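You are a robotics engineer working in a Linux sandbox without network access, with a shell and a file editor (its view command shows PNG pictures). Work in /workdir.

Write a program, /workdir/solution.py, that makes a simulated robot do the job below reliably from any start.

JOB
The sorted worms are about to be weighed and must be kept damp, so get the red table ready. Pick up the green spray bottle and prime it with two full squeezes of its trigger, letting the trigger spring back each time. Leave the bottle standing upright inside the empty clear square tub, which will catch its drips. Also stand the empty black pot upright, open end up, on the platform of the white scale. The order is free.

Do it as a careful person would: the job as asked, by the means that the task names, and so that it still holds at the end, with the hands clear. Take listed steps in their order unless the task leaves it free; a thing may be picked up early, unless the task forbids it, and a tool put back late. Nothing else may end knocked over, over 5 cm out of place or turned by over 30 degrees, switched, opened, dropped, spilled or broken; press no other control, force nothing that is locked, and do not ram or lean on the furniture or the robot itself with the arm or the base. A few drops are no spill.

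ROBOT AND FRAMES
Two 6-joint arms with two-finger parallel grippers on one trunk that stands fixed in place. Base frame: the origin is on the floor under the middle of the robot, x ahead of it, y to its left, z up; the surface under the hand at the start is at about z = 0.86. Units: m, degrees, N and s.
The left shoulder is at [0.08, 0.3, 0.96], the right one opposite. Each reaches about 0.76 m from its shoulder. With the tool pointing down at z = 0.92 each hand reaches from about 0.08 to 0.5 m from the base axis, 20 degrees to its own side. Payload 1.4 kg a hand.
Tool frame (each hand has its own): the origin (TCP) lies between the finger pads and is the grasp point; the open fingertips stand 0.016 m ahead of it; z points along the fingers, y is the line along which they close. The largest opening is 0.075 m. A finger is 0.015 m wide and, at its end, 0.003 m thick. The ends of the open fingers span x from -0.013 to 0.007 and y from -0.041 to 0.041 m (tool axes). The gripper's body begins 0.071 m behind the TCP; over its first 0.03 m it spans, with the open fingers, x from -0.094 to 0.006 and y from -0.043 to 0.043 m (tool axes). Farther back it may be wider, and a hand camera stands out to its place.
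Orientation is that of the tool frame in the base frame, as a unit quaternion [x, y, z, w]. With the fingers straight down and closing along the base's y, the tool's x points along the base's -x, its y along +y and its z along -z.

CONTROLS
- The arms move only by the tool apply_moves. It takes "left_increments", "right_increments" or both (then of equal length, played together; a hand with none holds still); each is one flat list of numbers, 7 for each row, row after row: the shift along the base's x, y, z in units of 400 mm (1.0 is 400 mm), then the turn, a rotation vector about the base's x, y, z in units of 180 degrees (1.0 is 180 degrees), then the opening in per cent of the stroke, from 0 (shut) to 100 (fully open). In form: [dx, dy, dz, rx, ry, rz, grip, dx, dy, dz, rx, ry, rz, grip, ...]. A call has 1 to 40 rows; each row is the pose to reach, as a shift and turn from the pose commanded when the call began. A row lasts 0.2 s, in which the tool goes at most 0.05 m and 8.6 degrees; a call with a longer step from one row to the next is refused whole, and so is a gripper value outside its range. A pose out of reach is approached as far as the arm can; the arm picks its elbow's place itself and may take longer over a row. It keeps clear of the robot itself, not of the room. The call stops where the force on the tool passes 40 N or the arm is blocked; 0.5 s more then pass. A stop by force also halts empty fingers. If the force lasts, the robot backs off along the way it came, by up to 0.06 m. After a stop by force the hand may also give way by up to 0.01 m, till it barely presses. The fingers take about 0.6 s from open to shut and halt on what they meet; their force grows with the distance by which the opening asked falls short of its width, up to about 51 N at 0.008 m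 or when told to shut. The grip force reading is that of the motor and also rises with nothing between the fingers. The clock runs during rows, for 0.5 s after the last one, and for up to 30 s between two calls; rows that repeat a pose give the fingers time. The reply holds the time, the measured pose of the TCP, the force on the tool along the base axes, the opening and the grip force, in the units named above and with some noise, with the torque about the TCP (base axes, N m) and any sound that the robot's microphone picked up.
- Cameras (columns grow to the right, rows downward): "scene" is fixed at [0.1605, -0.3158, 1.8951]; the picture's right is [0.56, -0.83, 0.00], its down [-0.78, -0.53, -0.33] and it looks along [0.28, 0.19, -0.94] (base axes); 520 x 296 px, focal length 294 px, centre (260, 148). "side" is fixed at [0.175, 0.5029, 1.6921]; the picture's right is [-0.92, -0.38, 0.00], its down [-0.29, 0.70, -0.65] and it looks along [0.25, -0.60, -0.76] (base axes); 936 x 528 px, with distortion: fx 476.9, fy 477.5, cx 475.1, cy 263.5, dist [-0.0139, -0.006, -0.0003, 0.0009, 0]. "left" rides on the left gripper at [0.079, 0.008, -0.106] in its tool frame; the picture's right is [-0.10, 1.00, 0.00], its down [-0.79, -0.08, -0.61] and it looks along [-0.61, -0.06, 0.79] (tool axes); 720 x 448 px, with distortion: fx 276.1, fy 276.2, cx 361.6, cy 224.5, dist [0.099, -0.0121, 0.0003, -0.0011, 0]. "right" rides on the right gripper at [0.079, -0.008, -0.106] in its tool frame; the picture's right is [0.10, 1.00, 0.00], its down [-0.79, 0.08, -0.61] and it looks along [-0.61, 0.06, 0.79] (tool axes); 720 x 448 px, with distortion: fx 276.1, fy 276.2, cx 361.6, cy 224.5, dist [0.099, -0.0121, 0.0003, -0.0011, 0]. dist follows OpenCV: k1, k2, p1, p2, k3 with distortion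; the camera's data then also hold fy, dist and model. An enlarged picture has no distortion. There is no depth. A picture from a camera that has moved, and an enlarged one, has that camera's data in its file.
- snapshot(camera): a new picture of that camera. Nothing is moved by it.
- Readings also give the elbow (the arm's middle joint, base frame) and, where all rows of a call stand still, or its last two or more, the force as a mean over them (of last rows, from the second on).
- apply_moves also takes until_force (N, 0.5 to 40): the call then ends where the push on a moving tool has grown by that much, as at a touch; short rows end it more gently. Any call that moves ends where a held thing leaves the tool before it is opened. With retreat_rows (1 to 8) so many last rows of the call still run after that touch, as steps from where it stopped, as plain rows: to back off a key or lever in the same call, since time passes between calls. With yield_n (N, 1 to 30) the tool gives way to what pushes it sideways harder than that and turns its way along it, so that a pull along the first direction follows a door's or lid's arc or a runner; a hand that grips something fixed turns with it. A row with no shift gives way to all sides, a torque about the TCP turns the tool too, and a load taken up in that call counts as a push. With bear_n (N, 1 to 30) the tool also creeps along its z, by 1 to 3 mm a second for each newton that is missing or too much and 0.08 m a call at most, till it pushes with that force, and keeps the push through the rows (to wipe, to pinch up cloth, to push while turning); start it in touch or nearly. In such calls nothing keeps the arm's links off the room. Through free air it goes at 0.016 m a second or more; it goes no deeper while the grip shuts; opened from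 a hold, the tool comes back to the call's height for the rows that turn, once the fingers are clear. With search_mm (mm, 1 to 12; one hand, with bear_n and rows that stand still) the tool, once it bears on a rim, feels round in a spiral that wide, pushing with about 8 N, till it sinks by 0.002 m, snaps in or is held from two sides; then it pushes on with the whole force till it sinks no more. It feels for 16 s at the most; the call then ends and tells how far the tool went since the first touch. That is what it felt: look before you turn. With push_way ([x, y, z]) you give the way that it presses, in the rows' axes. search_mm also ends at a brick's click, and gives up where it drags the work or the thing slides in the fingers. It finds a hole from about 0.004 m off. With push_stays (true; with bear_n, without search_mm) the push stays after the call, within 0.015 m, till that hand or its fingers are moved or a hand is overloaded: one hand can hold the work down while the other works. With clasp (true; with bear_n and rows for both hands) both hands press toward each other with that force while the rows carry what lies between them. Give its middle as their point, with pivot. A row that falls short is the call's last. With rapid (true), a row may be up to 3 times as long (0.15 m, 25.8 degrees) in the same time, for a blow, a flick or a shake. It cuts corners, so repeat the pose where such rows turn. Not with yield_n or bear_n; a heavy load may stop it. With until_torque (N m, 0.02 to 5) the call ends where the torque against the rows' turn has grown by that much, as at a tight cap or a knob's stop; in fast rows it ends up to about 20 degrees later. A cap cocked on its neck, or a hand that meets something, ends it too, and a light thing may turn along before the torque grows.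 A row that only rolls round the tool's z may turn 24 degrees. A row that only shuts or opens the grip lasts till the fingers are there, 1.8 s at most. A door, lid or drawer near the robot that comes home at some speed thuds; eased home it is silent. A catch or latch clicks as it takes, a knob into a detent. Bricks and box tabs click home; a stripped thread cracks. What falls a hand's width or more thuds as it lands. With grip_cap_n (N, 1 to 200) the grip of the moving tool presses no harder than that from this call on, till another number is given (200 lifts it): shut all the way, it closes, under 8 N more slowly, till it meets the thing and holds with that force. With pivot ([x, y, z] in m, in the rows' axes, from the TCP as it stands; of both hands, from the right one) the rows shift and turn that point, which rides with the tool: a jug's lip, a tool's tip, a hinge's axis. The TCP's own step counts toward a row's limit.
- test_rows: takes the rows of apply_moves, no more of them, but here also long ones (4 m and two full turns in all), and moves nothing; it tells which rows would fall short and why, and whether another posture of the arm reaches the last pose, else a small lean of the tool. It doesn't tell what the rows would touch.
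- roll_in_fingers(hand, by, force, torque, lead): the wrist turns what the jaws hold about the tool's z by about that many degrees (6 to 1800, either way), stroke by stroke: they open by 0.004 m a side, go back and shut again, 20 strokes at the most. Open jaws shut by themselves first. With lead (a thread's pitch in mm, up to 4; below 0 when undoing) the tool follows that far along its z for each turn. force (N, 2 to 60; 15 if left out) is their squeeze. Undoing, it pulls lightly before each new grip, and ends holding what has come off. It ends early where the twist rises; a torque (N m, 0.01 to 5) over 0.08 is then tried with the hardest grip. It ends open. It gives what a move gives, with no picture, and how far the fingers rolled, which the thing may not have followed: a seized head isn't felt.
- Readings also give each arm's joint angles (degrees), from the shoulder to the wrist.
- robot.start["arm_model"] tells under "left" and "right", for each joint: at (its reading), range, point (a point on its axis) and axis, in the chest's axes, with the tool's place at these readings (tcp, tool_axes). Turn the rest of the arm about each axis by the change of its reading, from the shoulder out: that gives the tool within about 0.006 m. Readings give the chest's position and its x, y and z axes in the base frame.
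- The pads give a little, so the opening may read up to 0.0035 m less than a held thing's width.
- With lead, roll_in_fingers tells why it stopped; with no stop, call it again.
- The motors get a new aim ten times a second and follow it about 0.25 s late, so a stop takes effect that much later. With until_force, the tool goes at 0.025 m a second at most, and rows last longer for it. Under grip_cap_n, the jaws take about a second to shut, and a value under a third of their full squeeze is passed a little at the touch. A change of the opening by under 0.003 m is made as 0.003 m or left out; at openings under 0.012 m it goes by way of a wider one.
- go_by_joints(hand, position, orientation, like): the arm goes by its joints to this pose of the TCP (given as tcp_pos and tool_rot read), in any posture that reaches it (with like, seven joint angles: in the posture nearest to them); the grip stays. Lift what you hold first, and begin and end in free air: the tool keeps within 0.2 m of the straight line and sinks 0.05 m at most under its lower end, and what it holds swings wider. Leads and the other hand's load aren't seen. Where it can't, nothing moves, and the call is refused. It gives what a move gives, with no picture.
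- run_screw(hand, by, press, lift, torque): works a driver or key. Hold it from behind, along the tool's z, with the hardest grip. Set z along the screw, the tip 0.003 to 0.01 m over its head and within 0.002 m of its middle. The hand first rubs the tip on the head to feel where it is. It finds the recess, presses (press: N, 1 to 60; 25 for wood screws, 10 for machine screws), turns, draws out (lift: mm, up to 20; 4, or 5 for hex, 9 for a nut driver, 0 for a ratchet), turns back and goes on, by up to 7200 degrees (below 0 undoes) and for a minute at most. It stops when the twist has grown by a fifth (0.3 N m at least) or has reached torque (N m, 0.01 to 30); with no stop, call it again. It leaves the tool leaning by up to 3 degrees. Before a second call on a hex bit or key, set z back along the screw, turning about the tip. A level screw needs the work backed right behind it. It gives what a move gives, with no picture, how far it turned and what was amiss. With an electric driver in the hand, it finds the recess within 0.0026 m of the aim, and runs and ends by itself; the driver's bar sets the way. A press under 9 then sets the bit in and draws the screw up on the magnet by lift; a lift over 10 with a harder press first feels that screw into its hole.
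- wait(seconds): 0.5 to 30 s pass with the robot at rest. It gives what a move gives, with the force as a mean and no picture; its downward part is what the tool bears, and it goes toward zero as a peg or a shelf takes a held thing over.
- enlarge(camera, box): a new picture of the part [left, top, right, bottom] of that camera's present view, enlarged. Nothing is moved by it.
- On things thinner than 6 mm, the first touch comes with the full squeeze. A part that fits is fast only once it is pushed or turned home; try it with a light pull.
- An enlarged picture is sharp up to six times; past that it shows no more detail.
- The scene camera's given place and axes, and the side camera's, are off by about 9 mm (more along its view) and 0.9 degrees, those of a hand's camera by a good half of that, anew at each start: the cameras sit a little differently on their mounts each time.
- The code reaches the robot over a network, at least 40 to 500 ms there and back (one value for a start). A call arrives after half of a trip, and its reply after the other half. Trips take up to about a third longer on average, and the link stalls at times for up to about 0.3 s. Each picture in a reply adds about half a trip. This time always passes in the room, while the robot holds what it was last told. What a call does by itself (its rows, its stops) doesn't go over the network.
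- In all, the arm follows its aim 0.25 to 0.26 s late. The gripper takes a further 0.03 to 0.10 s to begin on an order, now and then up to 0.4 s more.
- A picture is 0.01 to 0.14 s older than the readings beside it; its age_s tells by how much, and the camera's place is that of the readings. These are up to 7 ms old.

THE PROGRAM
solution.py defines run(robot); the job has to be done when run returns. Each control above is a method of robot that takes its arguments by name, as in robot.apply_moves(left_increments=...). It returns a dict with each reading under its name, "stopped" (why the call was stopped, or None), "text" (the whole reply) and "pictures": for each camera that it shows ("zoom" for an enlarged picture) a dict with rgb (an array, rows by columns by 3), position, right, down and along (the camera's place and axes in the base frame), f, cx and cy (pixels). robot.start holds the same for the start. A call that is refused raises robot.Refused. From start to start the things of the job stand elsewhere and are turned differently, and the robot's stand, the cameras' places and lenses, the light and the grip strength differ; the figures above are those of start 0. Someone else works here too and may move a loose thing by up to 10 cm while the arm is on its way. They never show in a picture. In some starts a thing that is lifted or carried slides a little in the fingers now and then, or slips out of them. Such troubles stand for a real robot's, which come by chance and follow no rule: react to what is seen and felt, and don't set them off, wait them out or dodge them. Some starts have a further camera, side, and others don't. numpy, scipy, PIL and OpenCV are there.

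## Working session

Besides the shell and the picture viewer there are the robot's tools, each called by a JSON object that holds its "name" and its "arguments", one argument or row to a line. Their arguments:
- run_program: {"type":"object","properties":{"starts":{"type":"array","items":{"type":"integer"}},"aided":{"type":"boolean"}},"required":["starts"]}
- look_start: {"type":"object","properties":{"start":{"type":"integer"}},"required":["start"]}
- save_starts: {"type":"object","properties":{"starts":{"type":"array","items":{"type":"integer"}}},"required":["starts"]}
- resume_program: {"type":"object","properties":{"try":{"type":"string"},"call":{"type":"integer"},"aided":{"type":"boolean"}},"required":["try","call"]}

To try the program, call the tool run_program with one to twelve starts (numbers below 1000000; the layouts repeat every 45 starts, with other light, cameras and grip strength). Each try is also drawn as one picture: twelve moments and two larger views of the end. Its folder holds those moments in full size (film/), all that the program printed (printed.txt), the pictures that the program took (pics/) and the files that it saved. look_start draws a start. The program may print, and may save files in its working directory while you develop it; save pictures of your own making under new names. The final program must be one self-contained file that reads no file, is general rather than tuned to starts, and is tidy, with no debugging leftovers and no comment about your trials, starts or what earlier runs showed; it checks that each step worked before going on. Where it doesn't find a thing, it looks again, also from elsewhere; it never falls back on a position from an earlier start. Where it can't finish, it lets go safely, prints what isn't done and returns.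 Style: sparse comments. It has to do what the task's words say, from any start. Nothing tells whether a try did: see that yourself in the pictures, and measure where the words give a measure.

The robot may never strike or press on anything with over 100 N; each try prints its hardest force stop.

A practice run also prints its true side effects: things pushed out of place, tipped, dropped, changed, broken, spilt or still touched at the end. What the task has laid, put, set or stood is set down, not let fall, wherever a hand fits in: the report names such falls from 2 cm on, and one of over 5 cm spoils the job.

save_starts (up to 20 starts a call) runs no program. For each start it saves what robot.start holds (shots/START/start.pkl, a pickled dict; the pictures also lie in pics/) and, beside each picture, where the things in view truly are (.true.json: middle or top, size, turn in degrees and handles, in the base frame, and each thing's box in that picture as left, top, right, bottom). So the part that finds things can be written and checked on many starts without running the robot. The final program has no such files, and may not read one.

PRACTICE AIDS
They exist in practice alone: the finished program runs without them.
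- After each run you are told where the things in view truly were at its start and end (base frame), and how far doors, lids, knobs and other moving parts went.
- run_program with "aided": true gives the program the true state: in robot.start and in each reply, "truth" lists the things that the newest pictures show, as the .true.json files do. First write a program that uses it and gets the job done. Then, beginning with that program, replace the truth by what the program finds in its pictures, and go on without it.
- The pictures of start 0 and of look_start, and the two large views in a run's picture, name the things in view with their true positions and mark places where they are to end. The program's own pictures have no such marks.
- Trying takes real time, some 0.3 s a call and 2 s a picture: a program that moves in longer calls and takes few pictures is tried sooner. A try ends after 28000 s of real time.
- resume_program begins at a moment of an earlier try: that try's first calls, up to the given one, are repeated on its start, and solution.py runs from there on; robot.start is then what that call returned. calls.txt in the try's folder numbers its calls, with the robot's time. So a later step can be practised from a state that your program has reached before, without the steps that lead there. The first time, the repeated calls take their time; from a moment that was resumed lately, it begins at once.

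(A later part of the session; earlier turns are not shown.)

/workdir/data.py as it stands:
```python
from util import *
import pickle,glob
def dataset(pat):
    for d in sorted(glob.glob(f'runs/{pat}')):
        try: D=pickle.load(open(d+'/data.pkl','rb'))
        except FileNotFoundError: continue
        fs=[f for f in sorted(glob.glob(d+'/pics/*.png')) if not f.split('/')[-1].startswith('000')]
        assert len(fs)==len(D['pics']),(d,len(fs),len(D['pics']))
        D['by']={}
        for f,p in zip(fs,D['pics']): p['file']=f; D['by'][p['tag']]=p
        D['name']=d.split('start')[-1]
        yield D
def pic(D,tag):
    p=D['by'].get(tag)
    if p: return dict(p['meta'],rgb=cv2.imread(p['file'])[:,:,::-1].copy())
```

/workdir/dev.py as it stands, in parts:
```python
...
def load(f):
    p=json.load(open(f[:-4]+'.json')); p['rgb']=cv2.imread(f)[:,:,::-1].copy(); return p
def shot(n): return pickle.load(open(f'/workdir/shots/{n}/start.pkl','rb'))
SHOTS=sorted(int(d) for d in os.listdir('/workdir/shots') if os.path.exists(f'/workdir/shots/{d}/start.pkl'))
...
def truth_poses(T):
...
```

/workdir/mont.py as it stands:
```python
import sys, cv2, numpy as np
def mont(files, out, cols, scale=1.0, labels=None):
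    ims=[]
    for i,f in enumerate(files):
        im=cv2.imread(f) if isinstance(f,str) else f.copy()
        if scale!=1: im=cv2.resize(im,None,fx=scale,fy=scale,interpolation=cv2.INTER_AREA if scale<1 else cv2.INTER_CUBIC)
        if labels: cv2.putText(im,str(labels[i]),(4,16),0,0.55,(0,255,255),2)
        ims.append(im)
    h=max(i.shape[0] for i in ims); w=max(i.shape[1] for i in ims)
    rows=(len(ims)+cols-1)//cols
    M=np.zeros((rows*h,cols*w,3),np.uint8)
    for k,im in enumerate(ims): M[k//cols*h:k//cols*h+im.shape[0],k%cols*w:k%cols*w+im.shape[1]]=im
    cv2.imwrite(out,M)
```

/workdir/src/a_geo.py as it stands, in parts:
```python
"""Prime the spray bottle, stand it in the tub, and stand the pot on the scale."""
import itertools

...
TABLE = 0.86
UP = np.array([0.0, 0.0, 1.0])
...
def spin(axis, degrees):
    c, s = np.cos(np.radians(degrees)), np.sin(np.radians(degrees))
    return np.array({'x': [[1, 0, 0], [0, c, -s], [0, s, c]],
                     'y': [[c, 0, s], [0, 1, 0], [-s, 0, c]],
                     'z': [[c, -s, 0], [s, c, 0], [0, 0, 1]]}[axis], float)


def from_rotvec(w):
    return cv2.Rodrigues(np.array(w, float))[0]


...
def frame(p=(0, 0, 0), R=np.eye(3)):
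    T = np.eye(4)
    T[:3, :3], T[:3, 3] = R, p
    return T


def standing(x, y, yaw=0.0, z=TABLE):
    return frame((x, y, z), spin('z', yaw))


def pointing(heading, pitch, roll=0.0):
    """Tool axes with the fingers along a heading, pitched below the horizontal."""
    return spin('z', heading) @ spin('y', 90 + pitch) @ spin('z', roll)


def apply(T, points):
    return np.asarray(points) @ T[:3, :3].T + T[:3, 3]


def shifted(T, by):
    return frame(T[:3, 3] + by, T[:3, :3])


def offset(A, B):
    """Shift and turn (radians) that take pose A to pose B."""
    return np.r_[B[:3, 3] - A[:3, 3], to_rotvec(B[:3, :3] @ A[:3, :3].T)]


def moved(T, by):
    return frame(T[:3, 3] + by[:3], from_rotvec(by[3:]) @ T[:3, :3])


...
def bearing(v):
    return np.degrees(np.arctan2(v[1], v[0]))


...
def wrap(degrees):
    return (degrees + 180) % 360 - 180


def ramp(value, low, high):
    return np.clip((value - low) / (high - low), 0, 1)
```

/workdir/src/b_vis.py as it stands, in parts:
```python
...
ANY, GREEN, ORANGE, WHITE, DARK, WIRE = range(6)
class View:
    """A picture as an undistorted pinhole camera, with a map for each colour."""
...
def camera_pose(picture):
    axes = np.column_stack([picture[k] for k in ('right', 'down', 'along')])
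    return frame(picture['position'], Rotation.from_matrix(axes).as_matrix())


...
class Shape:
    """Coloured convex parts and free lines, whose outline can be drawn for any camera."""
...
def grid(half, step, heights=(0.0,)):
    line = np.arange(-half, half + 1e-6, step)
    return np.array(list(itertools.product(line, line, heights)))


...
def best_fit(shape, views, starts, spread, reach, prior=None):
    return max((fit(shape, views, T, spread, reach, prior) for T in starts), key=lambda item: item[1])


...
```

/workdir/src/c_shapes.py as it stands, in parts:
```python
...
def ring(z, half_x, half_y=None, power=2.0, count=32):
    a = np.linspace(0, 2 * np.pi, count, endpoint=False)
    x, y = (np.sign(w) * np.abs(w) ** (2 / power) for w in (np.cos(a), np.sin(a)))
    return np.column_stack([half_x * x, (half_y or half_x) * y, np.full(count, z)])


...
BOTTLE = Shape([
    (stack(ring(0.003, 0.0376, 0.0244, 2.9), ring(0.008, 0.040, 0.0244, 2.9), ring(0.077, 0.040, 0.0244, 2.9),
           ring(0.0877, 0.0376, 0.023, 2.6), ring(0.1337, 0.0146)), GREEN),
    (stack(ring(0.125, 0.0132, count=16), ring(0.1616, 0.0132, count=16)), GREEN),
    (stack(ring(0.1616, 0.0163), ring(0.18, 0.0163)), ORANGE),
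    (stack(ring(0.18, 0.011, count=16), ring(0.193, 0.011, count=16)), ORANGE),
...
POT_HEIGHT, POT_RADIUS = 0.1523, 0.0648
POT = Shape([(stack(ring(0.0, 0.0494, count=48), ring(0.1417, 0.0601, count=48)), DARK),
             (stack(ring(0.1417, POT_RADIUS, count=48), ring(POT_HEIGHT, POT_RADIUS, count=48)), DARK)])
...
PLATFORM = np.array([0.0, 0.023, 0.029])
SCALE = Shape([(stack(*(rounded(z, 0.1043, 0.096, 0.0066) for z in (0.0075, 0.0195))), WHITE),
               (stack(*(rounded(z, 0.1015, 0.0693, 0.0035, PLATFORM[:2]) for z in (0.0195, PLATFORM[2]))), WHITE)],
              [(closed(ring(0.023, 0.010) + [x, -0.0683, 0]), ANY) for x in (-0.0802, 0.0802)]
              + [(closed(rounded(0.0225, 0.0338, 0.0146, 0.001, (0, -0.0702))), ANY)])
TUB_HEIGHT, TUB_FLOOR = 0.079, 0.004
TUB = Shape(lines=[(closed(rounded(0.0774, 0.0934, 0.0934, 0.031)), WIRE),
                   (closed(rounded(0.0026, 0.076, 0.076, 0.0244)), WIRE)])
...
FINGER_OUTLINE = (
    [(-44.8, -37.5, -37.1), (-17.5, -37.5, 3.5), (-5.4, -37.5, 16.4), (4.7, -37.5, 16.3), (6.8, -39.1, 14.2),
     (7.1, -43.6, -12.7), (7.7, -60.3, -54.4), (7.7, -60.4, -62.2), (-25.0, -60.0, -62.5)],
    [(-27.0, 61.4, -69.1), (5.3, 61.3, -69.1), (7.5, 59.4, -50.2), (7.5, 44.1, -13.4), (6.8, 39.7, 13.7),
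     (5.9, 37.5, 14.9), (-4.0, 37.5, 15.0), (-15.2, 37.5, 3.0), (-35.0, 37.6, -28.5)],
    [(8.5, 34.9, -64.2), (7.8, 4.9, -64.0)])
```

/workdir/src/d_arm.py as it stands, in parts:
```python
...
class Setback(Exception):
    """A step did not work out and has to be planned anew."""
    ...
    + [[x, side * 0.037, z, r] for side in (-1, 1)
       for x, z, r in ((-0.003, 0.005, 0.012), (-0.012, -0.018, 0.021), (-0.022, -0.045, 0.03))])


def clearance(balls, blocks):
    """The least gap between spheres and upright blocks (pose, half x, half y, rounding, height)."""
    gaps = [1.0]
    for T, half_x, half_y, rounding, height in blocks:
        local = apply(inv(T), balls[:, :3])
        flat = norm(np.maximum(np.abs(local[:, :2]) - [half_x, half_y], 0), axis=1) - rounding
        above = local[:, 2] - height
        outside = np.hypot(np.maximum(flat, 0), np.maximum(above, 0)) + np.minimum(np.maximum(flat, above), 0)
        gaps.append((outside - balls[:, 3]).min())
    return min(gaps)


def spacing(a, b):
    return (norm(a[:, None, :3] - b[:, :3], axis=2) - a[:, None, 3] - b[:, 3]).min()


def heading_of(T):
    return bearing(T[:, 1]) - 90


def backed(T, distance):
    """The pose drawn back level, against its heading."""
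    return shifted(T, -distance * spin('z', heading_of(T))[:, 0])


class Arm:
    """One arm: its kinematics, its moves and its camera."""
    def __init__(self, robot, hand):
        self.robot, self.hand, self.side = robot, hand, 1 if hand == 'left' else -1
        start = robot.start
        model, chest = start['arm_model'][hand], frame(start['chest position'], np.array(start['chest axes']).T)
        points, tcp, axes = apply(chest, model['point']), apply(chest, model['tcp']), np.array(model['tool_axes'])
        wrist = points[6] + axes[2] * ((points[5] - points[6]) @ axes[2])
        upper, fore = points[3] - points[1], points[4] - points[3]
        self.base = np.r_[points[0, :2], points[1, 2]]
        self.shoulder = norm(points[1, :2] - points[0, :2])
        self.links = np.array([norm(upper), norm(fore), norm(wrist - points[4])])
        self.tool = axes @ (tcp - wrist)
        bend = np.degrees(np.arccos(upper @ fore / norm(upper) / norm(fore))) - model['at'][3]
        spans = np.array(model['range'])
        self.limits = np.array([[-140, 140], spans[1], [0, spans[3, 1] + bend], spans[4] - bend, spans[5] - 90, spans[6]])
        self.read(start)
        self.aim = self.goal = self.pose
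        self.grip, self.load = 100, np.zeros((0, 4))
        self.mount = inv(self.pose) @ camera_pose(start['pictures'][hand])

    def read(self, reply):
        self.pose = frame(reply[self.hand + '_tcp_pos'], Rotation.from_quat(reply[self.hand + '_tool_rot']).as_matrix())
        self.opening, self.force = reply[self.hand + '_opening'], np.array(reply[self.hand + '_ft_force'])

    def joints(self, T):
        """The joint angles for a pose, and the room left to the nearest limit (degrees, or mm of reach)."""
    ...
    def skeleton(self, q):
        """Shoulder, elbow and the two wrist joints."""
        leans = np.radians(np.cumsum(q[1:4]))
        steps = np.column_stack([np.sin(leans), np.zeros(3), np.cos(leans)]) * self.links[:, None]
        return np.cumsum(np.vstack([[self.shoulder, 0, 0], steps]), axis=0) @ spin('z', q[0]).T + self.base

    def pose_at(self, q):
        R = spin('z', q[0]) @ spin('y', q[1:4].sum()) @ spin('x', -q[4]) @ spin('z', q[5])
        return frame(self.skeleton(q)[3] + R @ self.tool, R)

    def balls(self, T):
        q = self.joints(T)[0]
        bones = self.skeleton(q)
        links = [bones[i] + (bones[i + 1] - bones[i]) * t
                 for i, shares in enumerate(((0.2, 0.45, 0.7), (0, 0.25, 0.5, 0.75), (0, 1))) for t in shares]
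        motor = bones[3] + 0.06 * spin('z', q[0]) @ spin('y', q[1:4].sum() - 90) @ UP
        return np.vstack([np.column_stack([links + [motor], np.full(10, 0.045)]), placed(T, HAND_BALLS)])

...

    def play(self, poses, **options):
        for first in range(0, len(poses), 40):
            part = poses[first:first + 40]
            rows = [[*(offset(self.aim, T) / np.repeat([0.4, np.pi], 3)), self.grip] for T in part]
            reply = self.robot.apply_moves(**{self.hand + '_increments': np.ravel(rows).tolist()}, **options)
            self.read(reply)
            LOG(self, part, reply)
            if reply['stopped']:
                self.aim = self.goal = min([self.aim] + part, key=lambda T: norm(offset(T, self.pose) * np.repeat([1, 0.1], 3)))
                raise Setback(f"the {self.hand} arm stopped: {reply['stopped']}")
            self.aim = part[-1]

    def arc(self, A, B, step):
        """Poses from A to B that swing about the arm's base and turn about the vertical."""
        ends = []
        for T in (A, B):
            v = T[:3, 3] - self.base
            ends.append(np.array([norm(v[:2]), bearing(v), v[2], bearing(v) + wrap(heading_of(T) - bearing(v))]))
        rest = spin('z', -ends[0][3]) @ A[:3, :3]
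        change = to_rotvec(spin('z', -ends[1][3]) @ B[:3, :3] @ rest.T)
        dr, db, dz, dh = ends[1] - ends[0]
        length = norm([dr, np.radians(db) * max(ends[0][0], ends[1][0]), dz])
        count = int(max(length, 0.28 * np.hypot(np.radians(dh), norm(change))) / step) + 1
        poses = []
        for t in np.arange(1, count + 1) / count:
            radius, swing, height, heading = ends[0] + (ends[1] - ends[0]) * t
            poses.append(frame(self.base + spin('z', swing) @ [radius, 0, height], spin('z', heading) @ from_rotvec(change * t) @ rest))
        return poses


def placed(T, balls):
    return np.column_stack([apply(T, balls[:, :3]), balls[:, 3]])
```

View /workdir/view/a.png

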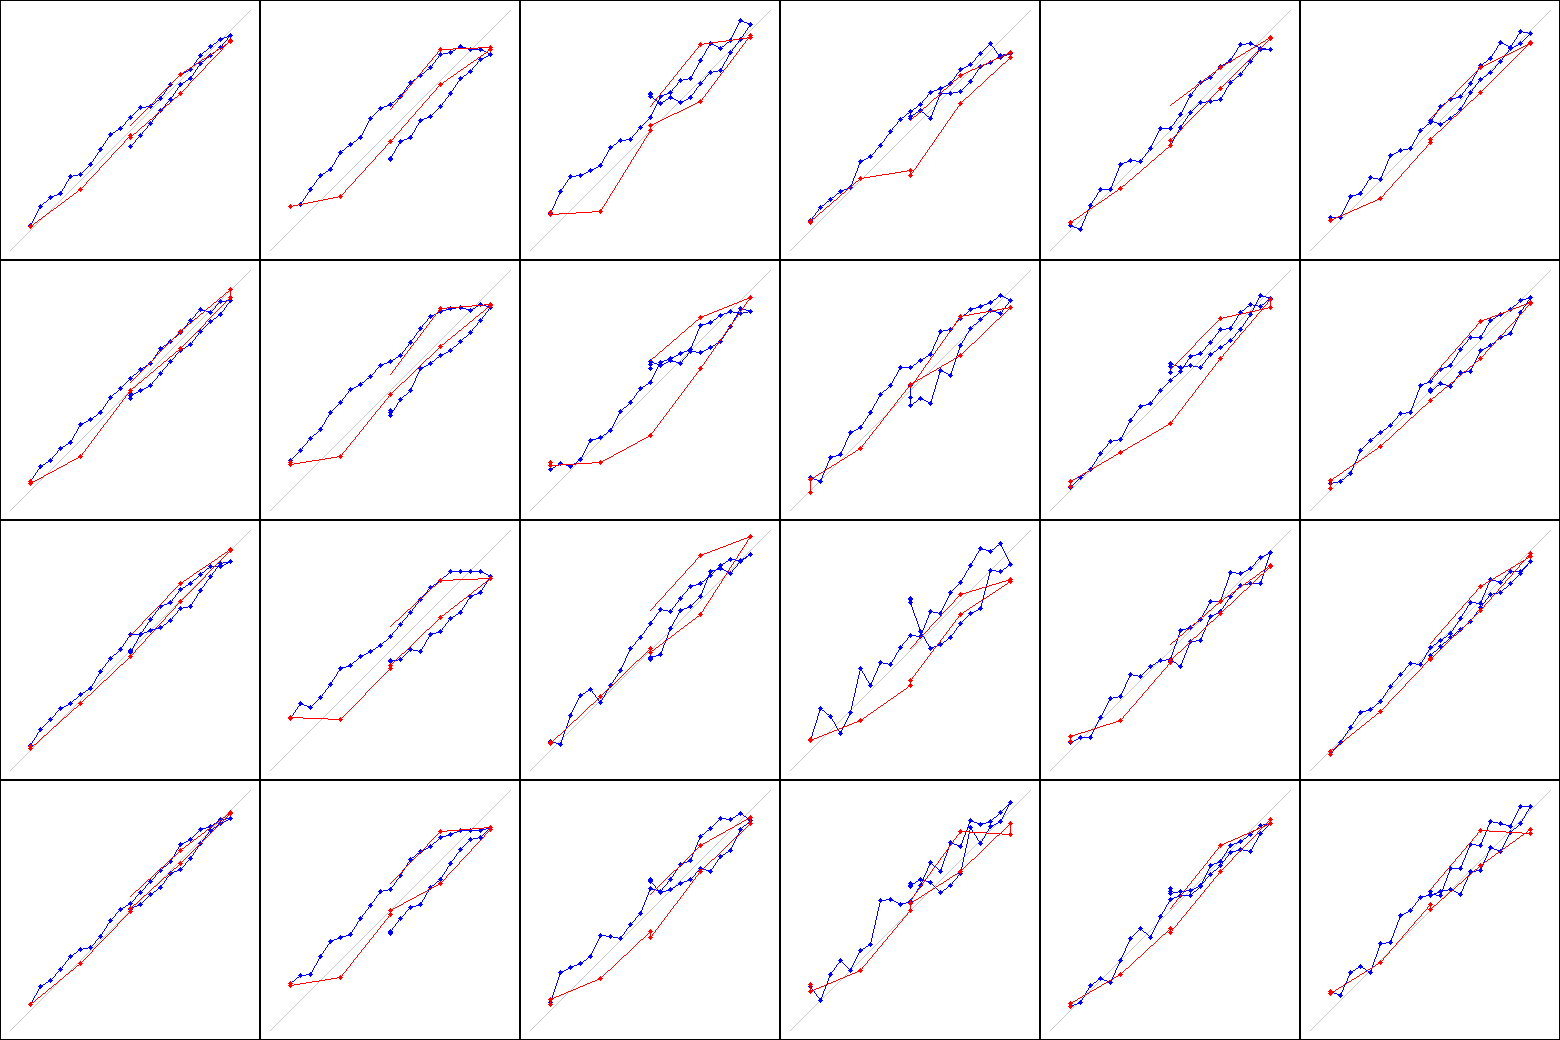

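```bash
cd /workdir; cat > k1.py <<'E'
from dev import *
# finger surface points (tool frame, inner face at y=0, outward +y)
pts=[]
for z in np.arange(16,-64,-3.):
    xtop=np.interp(-z,[-16,-3.3,37,64],[-5,-17,-44.8,-63]); th=np.interp(-z,[-16,13,54,64],[2.5,6.5,23,23])
    for x in np.linspace(7,xtop,8):
        for y in (0,th/2,th): pts.append((x,y,z))
F=np.array(pts)/1000
def sd(P,parts):
    return min((P@BOTTLE.planes[i][:,:3].T+BOTTLE.planes[i][:,3]).max(1).min() for i in parts)
def fingers(T,w): return apply(T,np.vstack([F+[0,w/2,0],(F+[0,w/2,0])*[1,-1,1]]))
def clr(ang,pitch,z,short,w):
    T=frame((0,0,z),pointing(ang,pitch))@frame((0,0,-short))
    a=min(sd(fingers(backed(T,d),w),range(9)) for d in np.arange(0,.07,.004))
    b=min(sd(fingers(T,u),range(4,9)) for u in np.linspace(.027,w,5))
    return a,b
for pitch,z,short in((-10,.1435,.007),(0,.1435,.006),(10,.1435,.006),(20,.1435,.006)):
    print('pitch',pitch)
    for w in(.042,.052,.064,.075):
        print(w,' '.join(f'{a}:%.0f/%.0f'%tuple(1000*np.array(clr(a,pitch,z,short,w))) for a in (0,15,30,45,60,75,90,100,110,120,130,140,150,160,170,180)))
print('hold')
for pitch in(0,10,20,30):
    T=frame((0.002,0,.206),pointing(0,pitch)); hold=fingers(T,.022)
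    for sp in(-10,0,10):
        o=[]
        for z in(.150,.154,.158):
            S=frame((.015,.006,z),pointing(-90,sp)); 
            from scipy.spatial import cKDTree
            o.append('%.0f/%.0f/%.0f'%(1000*min(sd(fingers(backed(S,d),.075),range(9)) for d in np.arange(0,.05,.004)),1000*sd(fingers(shifted(S,[-.006,0,0]),.052),[4,5]),1000*min(cKDTree(hold).query(fingers(S,w))[0].min() for w in(.075,.06,.05))))
        print(pitch,sp,o)
E
python3 k1.py
```

```text
pitch -10
0.042 0:5/8 15:5/9 30:5/9 45:5/7 60:5/8 75:5/10 90:5/11 100:5/8 110:5/6 120:2/2 130:-2/-2 140:-3/-3 150:-3/-3 160:-0/-3 170:5/-0 180:5/7
0.052 0:10/8 15:10/9 30:10/9 45:10/7 60:9/8 75:8/8 90:7/7 100:5/5 110:2/2 120:-2/-2 130:-3/-3 140:-3/-3 150:-2/-3 160:3/-3 170:10/-0 180:10/7
0.064 0:16/8 15:11/9 30:13/9 45:10/7 60:5/5 75:4/4 90:2/2 100:0/0 110:-2/-2 120:-3/-3 130:-3/-3 140:-1/-2 150:3/-3 160:8/-3 170:15/-0 180:16/7
0.075 0:21/8 15:13/9 30:14/9 45:14/7 60:6/5 75:2/2 90:-2/-2 100:-2/-2 110:-3/-3 120:-3/-3 130:-1/-3 140:2/-3 150:6/-3 160:12/-3 170:18/-0 180:21/7
pitch 0
0.042 0:5/2 15:1/0 30:2/0 45:1/1 60:3/3 75:5/6 90:5/10 100:5/9 110:5/5 120:1/1 130:-3/-3 140:-3/-3 150:-4/-4 160:-1/-4 170:5/-1 180:5/6
0.052 0:10/2 15:4/0 30:3/0 45:3/1 60:4/2 75:6/6 90:7/7 100:5/5 110:1/1 120:-2/-2 130:-3/-4 140:-4/-4 150:-2/-3 160:3/-4 170:8/-1 180:10/6
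0.064 0:16/2 15:9/0 30:5/0 45:6/1 60:5/3 75:3/3 90:2/2 100:0/0 110:-3/-3 120:-3/-3 130:-3/-2 140:-2/-3 150:2/-3 160:8/-4 170:13/-1 180:16/6
0.075 0:21/2 15:13/0 30:7/0 45:8/1 60:6/3 75:1/1 90:-3/-3 100:-2/-2 110:-3/-3 120:-3/-3 130:-1/-3 140:2/-3 150:6/-3 160:9/-4 170:16/-1 180:21/6
pitch 10
0.042 0:5/2 15:0/-5 30:-4/-6 45:-4/-5 60:-3/-3 75:1/1 90:5/6 100:5/6 110:2/2 120:-2/-2 130:-3/-4 140:-3/-4 150:-4/-4 160:-3/-4 170:2/-3 180:5/2
0.052 0:10/2 15:4/-5 30:-1/-6 45:-3/-5 60:-3/-3 75:1/0 90:5/5 100:4/4 110:0/0 120:-3/-3 130:-4/-3 140:-3/-4 150:-3/-4 160:-0/-4 170:6/-3 180:10/2
0.064 0:16/2 15:9/-5 30:2/-5 45:1/-5 60:1/-3 75:2/1 90:2/2 100:-1/-1 110:-3/-3 120:-3/-3 130:-3/-3 140:-2/-4 150:-0/-4 160:4/-4 170:12/-3 180:16/2
0.075 0:21/2 15:13/-5 30:6/-5 45:3/-5 60:4/-2 75:1/1 90:-3/-3 100:-3/-3 110:-3/-3 120:-3/-4 130:-1/-4 140:2/-4 150:2/-4 160:8/-4 170:16/-3 180:21/2
pitch 20
0.042 0:5/2 15:0/-5 30:-5/-7 45:-7/-8 60:-6/-6 75:-4/-4 90:2/2 100:3/3 110:-1/-1 120:-4/-3 130:-4/-6 140:-6/-6 150:-6/-8 160:-4/-9 170:2/-4 180:5/2
0.052 0:10/2 15:4/-5 30:-2/-7 45:-5/-7 60:-6/-6 75:-4/-4 90:1/1 100:0/0 110:-4/-4 120:-4/-4 130:-5/-6 140:-4/-6 150:-7/-7 160:-0/-9 170:6/-4 180:10/2
0.064 0:16/2 15:9/-5 30:2/-7 45:-2/-8 60:-3/-6 75:-4/-4 90:1/1 100:-2/-2 110:-3/-3 120:-3/-4 130:-4/-6 140:-6/-6 150:-2/-7 160:4/-9 170:11/-4 180:16/2
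0.075 0:21/2 15:13/-5 30:6/-7 45:2/-7 60:1/-6 75:-1/-4 90:-3/-3 100:-3/-3 110:-3/-4 120:-3/-4 130:-5/-5 140:-3/-6 150:2/-7 160:8/-9 170:16/-4 180:21/2
hold
0 -10 ['5/11/20', '5/9/16', '4/7/13']
0 0 ['5/9/12', '4/6/9', '3/4/6']
0 10 ['4/5/4', '1/4/1', '0/1/1']
10 -10 ['5/11/26', '5/9/22', '4/7/19']
10 0 ['5/9/18', '4/6/15', '3/4/11']
10 10 ['4/5/8', '1/4/6', '0/1/3']
20 -10 ['5/11/27', '5/9/23', '4/7/20']
20 0 ['5/9/21', '4/6/18', '3/4/15']
20 10 ['4/5/13', '1/4/11', '0/1/8']
30 -10 ['5/11/27', '5/9/23', '4/7/20']
30 0 ['5/9/22', '4/6/18', '3/4/15']
30 10 ['4/5/15', '1/4/12', '0/1/9']
```

```bash
cd /workdir; python3 - <<'E'
s=open('src/d_arm.py').read()
s=s.replace("""        self.grip, self.load = 100, np.zeros((0, 4))
        self.mount = inv(self.pose) @ camera_pose(start['pictures'][hand])
""","""        self.grip, self.load = 100, NO_BALLS
        self.mount, self.mount_error = inv(self.pose) @ camera_pose(start['pictures'][hand]), np.eye(4)
        self.home = self.parked(80)
""")
s=s.replace("def clearance(","NO_BALLS = np.zeros((0, 4))\nSTROKE = 0.075\n\n\ndef placed(T, balls):\n    return np.column_stack([apply(T, balls[:, :3]), balls[:, 3]])\n\n\ndef clearance(",1).replace("0.03))])\n\n\nNO_BALLS","0.03))])\nNO_BALLS")
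s=s[:s.rindex("\n\ndef placed(")]
a=s.index("    def pose_at("); b=s.index("    def balls(")
s=s[:a]+'''    def room(self, *poses):
        return min(self.joints(T)[1] for T in poses)

    def within_reach(self, T):
        """The nearest pose that the joints allow."""
        q, room = self.joints(T)
        if room >= 1.5:
            return T
        if q[2] < 15:
            inward = self.base - self.skeleton(q)[2]
            for _ in range(150):
                T = shifted(T, 0.001 * inward / norm(inward))
                q = self.joints(T)[0]
                if q[2] > 9:
                    break
        q = np.clip(q, self.limits[:, 0] + 1.5, self.limits[:, 1] - 1.5)
        R = spin('z', q[0]) @ spin('y', q[1:4].sum()) @ spin('x', -q[4]) @ spin('z', q[5])
        return frame(self.skeleton(q)[3] + R @ self.tool, R)

    def parked(self, swing):
        return frame(self.base + spin('z', swing * self.side) @ [0.32, 0, 0.18], pointing(swing * self.side, 30))

'''+s[b:]
a=s.index("    def play("); b=s.index("    def arc(")
s=s[:a]+'''    def play(self, poses):
        rows = [self.aim]
        for T in map(self.within_reach, poses):
            start, change = rows[-1], offset(rows[-1], T)
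            count = int(max(norm(change[:3]) / 0.045, np.degrees(norm(change[3:])) / 8)) + 1
            rows += [moved(start, change * (k + 1) / count) for k in range(count)]
        for first in range(1, len(rows), 40):
            part = rows[first:first + 40]
            numbers = [[*(offset(self.aim, T) / np.repeat([0.4, np.pi], 3)), self.grip] for T in part]
            reply = self.robot.apply_moves(**{self.hand + '_increments': np.ravel(numbers).tolist()})
            self.read(reply)
            LOG(self, part, reply)
            if reply['stopped']:
                self.aim = self.goal = min([self.aim] + part, key=lambda T: norm(offset(T, self.pose) * np.repeat([1, 0.1], 3)))
                raise Setback(f"the {self.hand} arm was stopped: {reply['stopped']}")
            self.aim = part[-1]

    def set_grip(self, opening):
        self.grip = 100 * opening / STROKE
        self.play([self.aim] * 3)

    def glide(self, T, step=0.012):
        """A straight move that keeps the allowance for sag."""
        change = offset(self.goal, T)
        count = int(max(norm(change[:3]), 0.2 * norm(change[3:])) / step) + 1
        self.play([moved(self.aim, change * (k + 1) / count) for k in range(count)])
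        self.goal = T

    def settle(self, T, within=0.002):
        """Glides to a pose and corrects the aim until the readings agree with it."""
        self.glide(T)
        for _ in range(8):
            error = offset(self.pose, T)
            if norm(error[:3]) < within and np.degrees(norm(error[3:])) < 1.5:
                break
            aim = moved(self.aim, error * np.repeat([0.9, 0.6], 3))
            if norm(offset(T, aim)[:3]) > 0.035:
                break
            self.play([aim])
        return norm(offset(self.pose, T)[:3])

'''+s[b:]
s+='''
    def raised(self, T, z, inward):
        """The pose lifted to a height and drawn in toward the base, as far as it takes to reach it."""
        out = (T[:3, 3] - self.base) * [1, 1, 0]
        for pull in np.arange(inward, norm(out) - 0.24, 0.02).tolist() + [norm(out) - 0.3]:
            via = shifted(T, max(z - T[2, 3], 0) * UP - pull * out / norm(out))
            if self.room(via) > 3:
                return via
        return shifted(T, max(z - T[2, 3], 0) * UP)

    def route(self, goal, blocks, others=NO_BALLS):
        """The clearest of a few ways to a pose."""
        best, step = (np.inf, None), 0.022 if len(self.load) else 0.035
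        ends = [self.gap(T, blocks) for T in (self.goal, goal)]
        for z, inward in [(0, 0)] + list(itertools.product((1.06, 1.12, 1.17, 1.22, 1.26), (0, 0.1))):
            marks = [self.goal] + [self.raised(T, z, inward) for T in (self.goal, goal) if z] + [goal]
            path = [self.within_reach(T) for A, B in zip(marks, marks[1:]) for T in self.arc(A, B, step)]
            gaps = np.array([min(self.gap(T, blocks), spacing(self.balls(T), others)) for T in path])
            jumps = np.abs(np.diff([self.joints(T)[0] for T in [self.goal] + path], axis=0)).max()
            cost = (np.maximum(0.05 - gaps, 0) ** 2).sum() + 2e-5 * len(path) + 1e-3 * max(jumps - 15, 0)
            if gaps.min() > min(0.005, min(ends) - 0.004) and cost < best[0]:
                best = cost, path
            if best[0] <= 2e-5 * len(path):
                break
        return best[1]

    def travel(self, goal, blocks, others=NO_BALLS):
        path = self.route(goal, blocks, others)
        if path is None:
            raise Setback(f'the {self.hand} arm has no clear way')
        self.play(path + path[-1:])
        self.goal = goal

    def rise(self, blocks):
        """Lifts the hand from among the things along the clearest way."""
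        def way(drift):
            marks = [self.goal]
            for z in np.arange(self.goal[2, 3] + 0.03, 1.13, 0.03):
                spot = self.goal[:3, 3] + drift * min(z - self.goal[2, 3], 0.1) + (z - self.goal[2, 3]) * UP
                across = np.cross(UP, spot - self.base)
                leaning = (frame(spot, from_rotvec(-lean * across / norm(across)) @ self.goal[:3, :3]) for lean in np.arange(0, 1.4, 0.05))
                marks.append(next((T for T in leaning if self.room(T) > 3), marks[-1]))
            return marks[1:] or marks

        drifts = [np.zeros(3)] + [slope * spin('z', a)[:, 0] for slope in (0.2, 0.45) for a in range(0, 360, 45)]
        path = min(map(way, drifts), key=lambda poses: sum(max(0.04 - self.gap(T, blocks), 0) ** 2 for T in poses))
        self.play(path)
        self.goal = path[-1]

    def look(self):
        reply = self.robot.snapshot(camera=self.hand)
        self.read(reply)
        LOG(self, None, reply)
        picture = reply['pictures'][self.hand]
        return View(picture, camera_pose(picture) @ self.mount_error)

    def calibrate(self):
        """Finds from the outline of its open fingers how the camera really sits."""
        views = [View(self.robot.start['pictures'][self.hand]), self.look()]
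        for view in views:
            view.pose = np.eye(4)
        fingers = Shape(lines=[(apply(inv(self.mount), np.array(line) * [1, self.side, 1] / 1000), ANY) for line in FINGER_OUTLINE])
        starts = [frame(shift) for shift in grid(0.007, 0.007, (-0.012, 0, 0.012))]
        T, match = best_fit(fingers, views, starts, (0.004, 0.004, 0.008, 0.4, 0.4, 0.4), 0.006, np.eye(4))
        DBG('calibrate', self.hand, match, T[:3, 3] * 1000)
        if match > 0.4:
            self.mount_error = inv(T)

'''
s=s.replace("a[:, None, 3] - b[:, 3]).min()","a[:, None, 3] - b[:, 3]).min(initial=1.0)")
open('src/d_arm.py','w').write(s)
E
cat > src/e_plan.py <<'E'

# ---------------------------------------------------------------- planning

# yaws and turns: the headings tried in a search and in a fit; match: the least that counts as seen;
# blocks (x, half x, half y, rounding, height) stand for it as an obstacle, balls when it is carried.
Thing = namedtuple('Thing', 'shape yaws turns match blocks balls')
THINGS = {
    'bottle': Thing(BOTTLE, range(0, 360, 90), range(0, 360, 45), 0.36,
                    [(0, 0.016, 0, 0.026, 0.135), (0.009, 0.036, 0, 0.014, 0.224)],
                    np.array([[x, 0, z, 0.026] for x in (-0.016, 0.016) for z in (0.024, 0.07)] + [[0.03, 0, 0.19, 0.03]])),
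    'pot': Thing(POT, [0], [0], 0.33, [(0, 0, 0, POT_RADIUS, POT_HEIGHT)],
                 np.array([[*p, 0.02] for z, r in ((0.018, 0.033), (0.08, 0.038), (0.14, 0.046)) for p in ring(z, r, count=8)])),
    'scale': Thing(SCALE, range(0, 90, 10), range(0, 360, 90), 0.45, [(0, 0.105, 0.096, 0, 0.03)], NO_BALLS),
    'tub': Thing(TUB, range(0, 90, 10), [0], 0.4, [(0, 0.064, 0.064, 0.032, TUB_HEIGHT)], NO_BALLS)}

# pose: the tool in the thing's frame; near and far: (back, up) of the places to look from; width: the opening when it holds.
Grasp = namedtuple('Grasp', 'pose opening cost near far width')


def head_grasps(angle):
    """The bottle's head by its sides, from behind (0) or from the front (180)."""
    for pitch, cost in ((15, 0), (25, 0.2), (6, 0.5)) if angle == 0 else ((15, 0.3), (25, 0.2), (5, 0.5)):
        pose = frame((0.002 if angle == 0 else 0.01, 0, 0.205), pointing(angle, pitch))
        yield Grasp(pose, STROKE, cost, (0.075, 0.005), (0.14, 0.02), (0.015, 0.03))


def neck_grasps():
    """The bottle's neck, from the sides where the fingers pass the trigger and the head's tail."""
    for angle in (*range(-110, 111, 10), 160, 170, 180, 190, 200):
        opening = STROKE if angle > 150 or abs(angle) < 50 else 0.052 if abs(angle) < 95 else 0.044
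        for pitch in (0, -9):
            pose = frame((0, 0, 0.143), pointing(angle, pitch)) @ frame((0, 0, -0.005))
            cost = 0.7 + 0.8 * (abs(angle) == 110 or angle in (160, 200)) + 0.3 * (pitch == 0 and abs(angle) < 70)
            yield Grasp(pose, opening, cost, (0.075, 0), (0.14, 0.04), (0.018, 0.037))


def rim_grasps():
    """The pot's rim, one finger inside and one outside."""
    for pitch, cost in ((45, 0), (32, 0.1), (22, 0.4), (16, 1.0)):
        depth = 0.02 if pitch > 20 else 0.016
        for angle, side in itertools.product(range(0, 360, 15), (-1, 1)):
            tip = frame((0.014, side * 0.0615, POT_HEIGHT - depth), pointing(0, pitch))
            yield Grasp(frame(R=spin('z', angle)) @ tip @ frame((-0.006, 0, -0.016)), 0.05, cost, (0.015, 0.04), (0.08, 0.07), (0.0015, 0.02))


HOLDS = list(head_grasps(0))
GRASPS = {'bottle': HOLDS + list(head_grasps(180)) + list(neck_grasps()), 'pot': list(rim_grasps())}


def stand_off(T, by):
    return shifted(backed(T, by[0]), by[1] * UP)


def obstacles(where, *but):
    return [(T @ frame((x, 0, 0)), *size) for name, T in where.items() if name not in but for x, *size in THINGS[name].blocks]


def strain(arm, T, grasp, blocks):
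    """The cost of taking or leaving a thing with the tool at T: infinite where that is out of reach or too tight."""
    if abs(wrap(heading_of(T) - bearing(T[:3, 3] - arm.base))) > 75 or arm.room(T) < 2:
        return np.inf
    poses = T, stand_off(T, grasp.near)
    room, gap = arm.room(*poses), min(arm.gap(P, blocks) for P in poses)
    if room < 2 or gap < 0.008:
        return np.inf
    return 3 * ramp(room, 14, 2) ** 2 + 3 * ramp(gap, 0.045, 0.008) ** 2


def ways_to_take(arms, where, name, grasps):
    """(cost, arm, grasp) for each possible grasp, cheapest first."""
    blocks = obstacles(where, name)
    ways = [(grasp.cost + strain(arm, where[name] @ grasp.pose, grasp, blocks), arm, grasp) for arm in arms for grasp in grasps]
    return sorted((way for way in ways if way[0] < np.inf), key=lambda way: way[0])


def best_place(arm, grasp, held, targets, blocks, limit=np.inf):
    """The cheapest (cost, target) of the (cost, target) given, for a thing that lies at held in the tool frame."""
    best, tool = (limit, None), inv(held)
    for cost, target in targets:
        if cost >= best[0]:
            break
        cost += strain(arm, target @ tool, grasp, blocks)
        if cost < best[0]:
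            best = cost, target
    return best


def best_transfer(arms, where, name, targets):
    """The cheapest (cost, arm, grasp) that brings a thing to one of the targets."""
    best, blocks = (np.inf, None, None), obstacles(where, name)
    for cost, arm, grasp in ways_to_take(arms, where, name, GRASPS[name]):
        more, target = best_place(arm, grasp, inv(grasp.pose), targets, blocks, best[0] - cost)
        if target is not None:
            best = cost + more, arm, grasp
    return best


def by_cost(targets):
    return sorted(targets, key=lambda target: target[0])


def tub_targets(where):
    x, y = where['tub'][:2, 3]
    return [(0, standing(x, y, yaw, TABLE + TUB_FLOOR)) for yaw in range(-90, 91, 10)]


def platform_targets(where):
    spots = [(100 * abs(y) + 40 * abs(x), apply(where['scale'], PLATFORM + [x, y, 0]))
             for x in (0, -0.02, 0.02, -0.035, 0.035) for y in (0, -0.008, 0.008)]
    return by_cost((cost, standing(x, y, yaw, z)) for cost, (x, y, z) in spots for yaw in range(0, 360, 15))


def free_spots(where, name, bare):
    """(cost, x, y) of places on the table with room for a thing; bare tells how clear a place looks."""
    blocks, radius = obstacles(where, name), 0.045 if name == 'bottle' else POT_RADIUS
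    spots = [*itertools.product(np.arange(0.48, 0.77, 0.04), np.arange(-0.36, 0.45, 0.04)), where[name][:2, 3]]
    for x, y in spots:
        gap = clearance(np.array([[x, y, TABLE, radius]]), blocks)
        if gap > 0.015:
            yield 2.5 * ramp(gap, 0.07, 0.015) ** 2 + 6 * (1 - bare(x, y)) + 2 * norm(where[name][:2, 3] - [x, y]), x, y


def turning_targets(right, where, bare):
    """Places for the bottle, cheapest where the right hand can then take its head from behind."""
    targets, blocks = [], obstacles(where, 'bottle')
    for cost, x, y in by_cost(free_spots(where, 'bottle', bare))[:40]:
        out = np.array([x, y]) - right.base[:2]
        for off in range(-170, 181, 10):
            T = standing(x, y, bearing(out) + off)
            ready = min(hold.cost + strain(right, T @ hold.pose, hold, blocks) for hold in HOLDS) + (off / 60) ** 2
            targets.append((cost + min(ready, 5 + abs(off) / 20 + 20 * max(norm(out) - 0.62, 0)), T))
    return by_cost(targets)


def staging_targets(arms, where, bare):
    """Places for the pot from which a hand that reaches the scale can take it."""
    goal = apply(where['scale'], PLATFORM)
    arm = min(arms, key=lambda arm: norm(goal - arm.base))
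    return by_cost((cost + 15 * abs(norm(arm.base[:2] - [x, y]) - 0.55), standing(x, y, yaw))
                   for cost, x, y in by_cost(free_spots(where, 'pot', bare))[:60] for yaw in range(0, 360, 15))


def pinch_pose(pitch):
    """The left tool in the bottle's frame, one finger before the trigger and one behind the collar."""
    return frame((0.015, 0.006, 0.152), pointing(-90, pitch))


def priming_place(left, right, held, where):
    """A pose for the held bottle that both hands reach, and the left hand's pitch."""
    blocks, best = obstacles(where, 'bottle'), (np.inf, None, None)
    places = itertools.product(np.arange(0.42, 0.7, 0.04), np.arange(-0.24, 0.21, 0.04), range(10, 81, 10), (0.04, 0.08, 0.12, 0.16), (-6, 0))
    for cost, x, y, yaw, lift, pitch in sorted((12 * p[3] + 2 * norm(where['bottle'][:2, 3] - p[:2]) + 0.1 * (p[4] == 0), *p) for p in places):
        if cost >= best[0]:
            break
        T = standing(x, y, yaw, TABLE + lift)
        hold, pinch = T @ inv(held), T @ pinch_pose(pitch)
        if right.room(hold) < 5 or left.room(pinch, backed(pinch, 0.1)) < 5:
            continue
        cost += 2 * ramp(min(right.room(hold), left.room(pinch, backed(pinch, 0.1))), 22, 5) ** 2
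        if cost < best[0]:
            gap = min(right.gap(hold, blocks), left.gap(pinch, blocks), left.gap(backed(pinch, 0.1), blocks))
            cost += 4 * ramp(gap, 0.055, 0.015) ** 2 + (clearance(np.array([[x, y, TABLE, 0.045]]), blocks) < 0.01)
            if gap > 0.015 and cost < best[0]:
                best = cost, T, pitch
    return best

E
sed -i 's/^import itertools$/import itertools\nfrom collections import namedtuple/' src/a_geo.py
cat >> dev.py <<'E'
def LOG(*a): pass
def DBG(*a): pass
class Fake:
    def __init__(s,n): s.start=shot(n)
def layout(n):
    tr=[]
    for c in('scene','side','left','right'): tr+=json.load(open(f'/workdir/shots/{n}/pics/000_{c}.true.json'))['things']
    return truth_poses(tr)
E
cat > p1.py <<'E'
from dev import *
def desc(arm,g,T):
    P=T@g.pose; return f"{arm.hand[0]} z{g.pose[2,3]:.2f} a{wrap(heading_of(g.pose)):.0f} p{-np.degrees(np.arcsin(g.pose[2,2])):.0f} h{wrap(heading_of(P)-bearing(P[:3,3]-arm.base)):.0f}"
bare=lambda x,y:1
for n in [n for n in SHOTS if n<45 or n==50][int(sys.argv[1])::2]:
    t0=time.time(); r=Fake(n); L,R=Arm(r,'left'),Arm(r,'right'); W=layout(n); d=W['bottle'][:3,3]-R.base
    s=f"{n:2} d{norm(d[:2]):.2f} al{wrap(bearing(W['bottle'][:,0])-bearing(d)):4.0f}"
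    for k in range(4):
        w=ways_to_take([R],W,'bottle',HOLDS)
        if w and w[0][0]<2.5: break
        tg=turning_targets(R,W,bare); c,arm,g=best_transfer([L,R],W,'bottle',tg)
        if arm is None: s+=' NONE'; break
        s+=f' [{c:.1f} '+desc(arm,g,W['bottle']); W['bottle']=best_place(arm,g,inv(g.pose),tg,obstacles(W,'bottle'))[1]; s+=f" >{W['bottle'][0,3]:.2f},{W['bottle'][1,3]:.2f}]"
    if w:
        g=w[0][2]; R.load=placed(inv(g.pose),THINGS['bottle'].balls); c,T,p=priming_place(L,R,inv(g.pose),W); R.load=NO_BALLS
        s+=f' hold {w[0][0]:.1f} prime {c:.1f} {T[0,3]:.2f},{T[1,3]:.2f},{T[2,3]-TABLE:.2f} y{bearing(T[:,0]):.0f}'
        c,W['bottle']=best_place(R,g,inv(g.pose),tub_targets(W),obstacles(W,'bottle')); s+=f' tub {c:.1f}'
    for k in range(2):
        tg=platform_targets(W); c,arm,g=best_transfer([L,R],W,'pot',tg)
        if arm: s+=f' | pot {c:.1f} '+desc(arm,g,W['pot']); break
        tg=staging_targets([L,R],W,bare); c,arm,g=best_transfer([L,R],W,'pot',tg); W['pot']=best_place(arm,g,inv(g.pose),tg,obstacles(W,'pot'))[1]; s+=' | STAGE'
    print(s,f'{time.time()-t0:.0f}s',flush=True)
E
export OMP_NUM_THREADS=1 OPENBLAS_NUM_THREADS=1; (python3 p1.py 0 >view/o1 & python3 p1.py 1 >view/o2; wait); sort -n view/o1 view/o2
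```

```text
 0 d0.68 al  74 [1.1 r z0.14 a-70 p-0 h4 >0.72,-0.28] hold 0.0 prime 0.8 0.58,-0.24,0.04 y60 tub 0.0 | pot 0.0 l z0.15 a0 p45 h12 1s
 1 d0.77 al  71 [3.0 r z0.14 a-70 p-9 h1 >0.72,-0.20] hold 0.0 prime 0.7 0.66,-0.12,0.04 y40 tub 0.0 | pot 0.4 l z0.14 a0 p22 h3 2s
 2 d0.78 al 103 [15.7 r z0.14 a-100 p-9 h3 >0.76,-0.20] [4.4 r z0.14 a-20 p-0 h40 >0.72,-0.36] hold 0.5 prime 1.3 0.42,-0.08,0.04 y10 tub 0.0 | pot 0.1 l z0.15 a0 p32 h5 2s
 3 d0.72 al 172 [12.0 r z0.14 a-170 p-0 h2 >0.64,-0.16] [2.4 l z0.20 a-180 p5 h-8 >0.52,-0.12] hold 0.0 prime 0.5 0.54,-0.12,0.04 y70 tub 0.0 | pot 0.1 l z0.15 a0 p32 h31 2s
 4 d0.59 al -90 [1.4 r z0.14 a70 p-0 h-20 >0.48,-0.04] hold 0.0 prime 0.5 0.50,-0.04,0.04 y40 tub 0.0 | pot 0.4 l z0.14 a0 p22 h12 1s
 6 d0.64 al 121 [2.9 l z0.20 a-180 p5 h-7 >0.56,-0.08] hold 0.0 prime 0.5 0.58,-0.08,0.04 y70 tub 0.0 | pot 4.2 l z0.15 a0 p16 h25 2s
 7 d0.55 al -77 [0.1 l z0.20 a0 p15 h-17 >0.56,-0.04] hold 0.0 prime 0.5 0.58,-0.04,0.04 y60 tub 0.0 | pot 0.1 l z0.15 a0 p32 h17 1s
 8 d0.77 al -43 [5.2 r z0.14 a50 p-9 h7 >0.72,-0.16] hold 0.5 prime 0.8 0.66,-0.16,0.04 y60 tub 0.0 | pot 0.1 l z0.15 a0 p32 h9 1s
 9 d0.77 al -25 [0.2 l z0.20 a0 p15 h24 >0.60,0.12] hold 0.0 prime 0.6 0.58,0.08,0.04 y30 tub 0.0 | pot 0.0 l z0.15 a0 p45 h-29 1s
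10 d0.63 al  57 hold 0.7 prime 0.6 0.62,-0.08,0.04 y30 tub 0.0 | pot 0.0 l z0.15 a0 p45 h3 0s
11 d0.55 al-117 [0.8 l z0.20 a0 p6 h-56 >0.56,-0.08] hold 0.0 prime 0.5 0.58,-0.08,0.04 y60 tub 0.0 | pot 0.0 l z0.15 a0 p45 h-6 1s
12 d0.67 al -13 hold 0.0 prime 0.7 0.62,-0.20,0.04 y50 tub 0.0 | pot 0.4 l z0.14 a0 p22 h23 1s
13 d0.65 al-177 [12.0 r z0.20 a-180 p15 h3 >0.64,-0.12] [2.4 r z0.14 a100 p-0 h-30 >0.68,-0.32] hold 0.5 prime 0.9 0.66,-0.16,0.04 y60 tub 0.0 | pot 0.0 l z0.15 a0 p45 h4 1s
14 d0.60 al -30 hold 0.0 prime 0.6 0.58,-0.12,0.04 y70 tub 0.0 | pot 0.1 l z0.15 a0 p32 h28 1s
15 d0.65 al 102 [18.6 r z0.14 a-160 p-0 h-58 >0.72,-0.36] [13.5 r z0.20 a-180 p5 h30 >0.72,-0.32] [5.3 r z0.14 a70 p-0 h-60 >0.72,-0.36] hold 0.0 prime 2.3 0.42,0.16,0.08 y50 tub 0.0 | pot 0.1 l z0.15 a0 p32 h7 4s
16 d0.69 al-102 [3.1 r z0.14 a100 p-0 h-2 >0.68,-0.20] hold 0.0 prime 0.7 0.62,-0.20,0.04 y50 tub 0.0 | pot 0.0 l z0.15 a0 p45 h9 1s
17 d0.68 al 122 [3.4 r z0.14 a-70 p-0 h52 >0.74,-0.26] hold 0.1 prime 1.1 0.62,-0.16,0.04 y60 tub 0.0 | pot 0.0 l z0.15 a0 p45 h33 1s
18 d0.74 al  80 [1.0 r z0.14 a-70 p-0 h10 >0.68,-0.04] hold 0.0 prime 0.5 0.66,-0.04,0.04 y40 tub 0.0 | pot 0.1 l z0.15 a0 p32 h-10 1s
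20 d0.63 al  58 hold 1.1 prime 0.5 0.66,-0.12,0.04 y40 tub 0.0 | pot 0.1 l z0.15 a0 p32 h4 0s
21 d0.64 al -22 hold 0.0 prime 1.0 0.46,-0.08,0.04 y30 tub 0.0 | pot 0.4 r z0.14 a15 p22 h-32 1s
22 d0.67 al -24 hold 0.0 prime 1.2 0.66,-0.04,0.04 y30 tub 0.0 | pot 0.1 l z0.15 a0 p32 h26 2s
23 d0.69 al-174 [12.0 r z0.20 a-180 p15 h6 >0.64,-0.12] [1.4 r z0.14 a80 p-0 h-50 >0.72,-0.28] hold 0.0 prime 0.8 0.62,-0.16,0.04 y30 tub 0.0 | pot 0.4 l z0.14 a0 p22 h-3 3s
24 d0.68 al  82 [1.8 r z0.14 a-90 p-0 h-8 >0.64,-0.16] hold 0.0 prime 0.6 0.62,-0.16,0.04 y50 tub 0.0 | pot 0.1 l z0.15 a0 p32 h4 1s
25 d0.63 al   5 hold 0.0 prime 1.0 0.46,0.00,0.04 y30 tub 0.0 | pot 0.4 l z0.14 a0 p22 h7 1s
26 d0.68 al-126 [3.0 r z0.14 a90 p-0 h-36 >0.68,-0.20] hold 0.0 prime 1.1 0.46,0.04,0.04 y80 tub 0.0 | pot 0.4 l z0.14 a0 p22 h-0 2s
27 d0.68 al -73 [0.9 r z0.14 a70 p-0 h-3 >0.71,-0.10] hold 0.0 prime 0.7 0.66,-0.12,0.04 y40 tub 0.0 | pot 0.0 l z0.15 a0 p45 h10 1s
28 d0.69 al  39 hold 1.5 prime 0.7 0.62,-0.16,0.04 y60 tub 0.0 | pot 0.4 l z0.14 a0 p22 h27 1s
29 d0.68 al  87 [3.9 r z0.14 a-30 p-0 h57 >0.72,-0.20] hold 0.0 prime 0.8 0.66,-0.12,0.04 y40 tub 0.0 | pot 0.0 l z0.15 a0 p45 h4 1s
30 d0.67 al 159 [7.8 r z0.14 a-100 p-0 h60 >0.72,-0.28] hold 0.6 prime 0.9 0.62,-0.16,0.04 y30 tub 0.0 | pot 0.0 l z0.15 a0 p45 h17 1s
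31 d0.69 al -41 [3.2 l z0.20 a0 p6 h9 >0.48,0.28] hold 0.5 prime 1.6 0.66,-0.08,0.04 y50 tub 0.0 | pot 0.0 l z0.15 a0 p45 h3 2s
32 d0.61 al  -1 hold 0.0 prime 0.6 0.62,-0.20,0.04 y50 tub 0.0 | STAGE | STAGE 2s
33 d0.68 al  76 [1.9 r z0.14 a-90 p-0 h-14 >0.48,-0.08] hold 0.0 prime 0.5 0.50,-0.08,0.04 y10 tub 0.0 | pot 0.4 l z0.14 a0 p22 h-1 1s
34 d0.77 al  13 NONE | pot 1.8 l z0.15 a-15 p16 h-18 2s
36 d0.68 al 133 [3.1 r z0.14 a-90 p-0 h44 >0.56,-0.36] hold 0.0 prime 1.5 0.42,0.04,0.04 y40 tub 0.0 | pot 0.1 l z0.15 a0 p32 h19 2s
37 d0.69 al-170 [12.3 r z0.20 a-180 p15 h10 >0.68,-0.32] [1.8 r z0.14 a-80 p-0 h50 >0.56,0.08] hold 0.0 prime 0.5 0.54,0.08,0.04 y70 tub 0.0 | STAGE | STAGE 4s
38 d0.61 al-168 [4.4 r z0.14 a110 p-0 h-58 >0.60,-0.36] hold 0.0 prime 0.9 0.62,-0.16,0.04 y50 tub 0.0 | pot 0.1 l z0.15 a0 p32 h23 1s
40 d0.77 al-107 [7.3 r z0.14 a100 p-9 h-7 >0.72,-0.36] hold 0.6 prime 1.1 0.66,-0.08,0.04 y30 tub 0.0 | pot 0.1 l z0.15 a0 p32 h1 1s
41 d0.65 al -81 [1.6 r z0.14 a60 p-0 h-21 >0.72,-0.36] hold 0.0 prime 1.1 0.66,-0.12,0.04 y40 tub 0.0 | pot 0.0 l z0.15 a0 p45 h4 1s
42 d0.64 al  96 [1.2 r z0.14 a-90 p-0 h6 >0.67,-0.12] hold 0.0 prime 0.5 0.66,-0.12,0.04 y40 tub 0.0 | pot 1.1 l z0.15 a0 p16 h7 2s
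43 d0.67 al  73 [1.5 r z0.14 a-20 p-0 h53 >0.56,0.04] hold 0.0 prime 0.5 0.58,0.04,0.04 y50 tub 0.0 | pot 2.6 l z0.15 a60 p16 h44 2s
44 d0.65 al -91 [1.2 r z0.14 a70 p-0 h-22 >0.72,-0.20] hold 0.0 prime 0.7 0.66,-0.12,0.04 y40 tub 0.0 | pot 1.9 l z0.15 a-15 p16 h-15 2s
50 d0.59 al-122 [1.0 r z0.14 a70 p-0 h-52 >0.64,-0.16] hold 0.0 prime 0.5 0.62,-0.16,0.04 y60 tub 0.0 | pot 0.1 l z0.15 a0 p32 h29 1s
```

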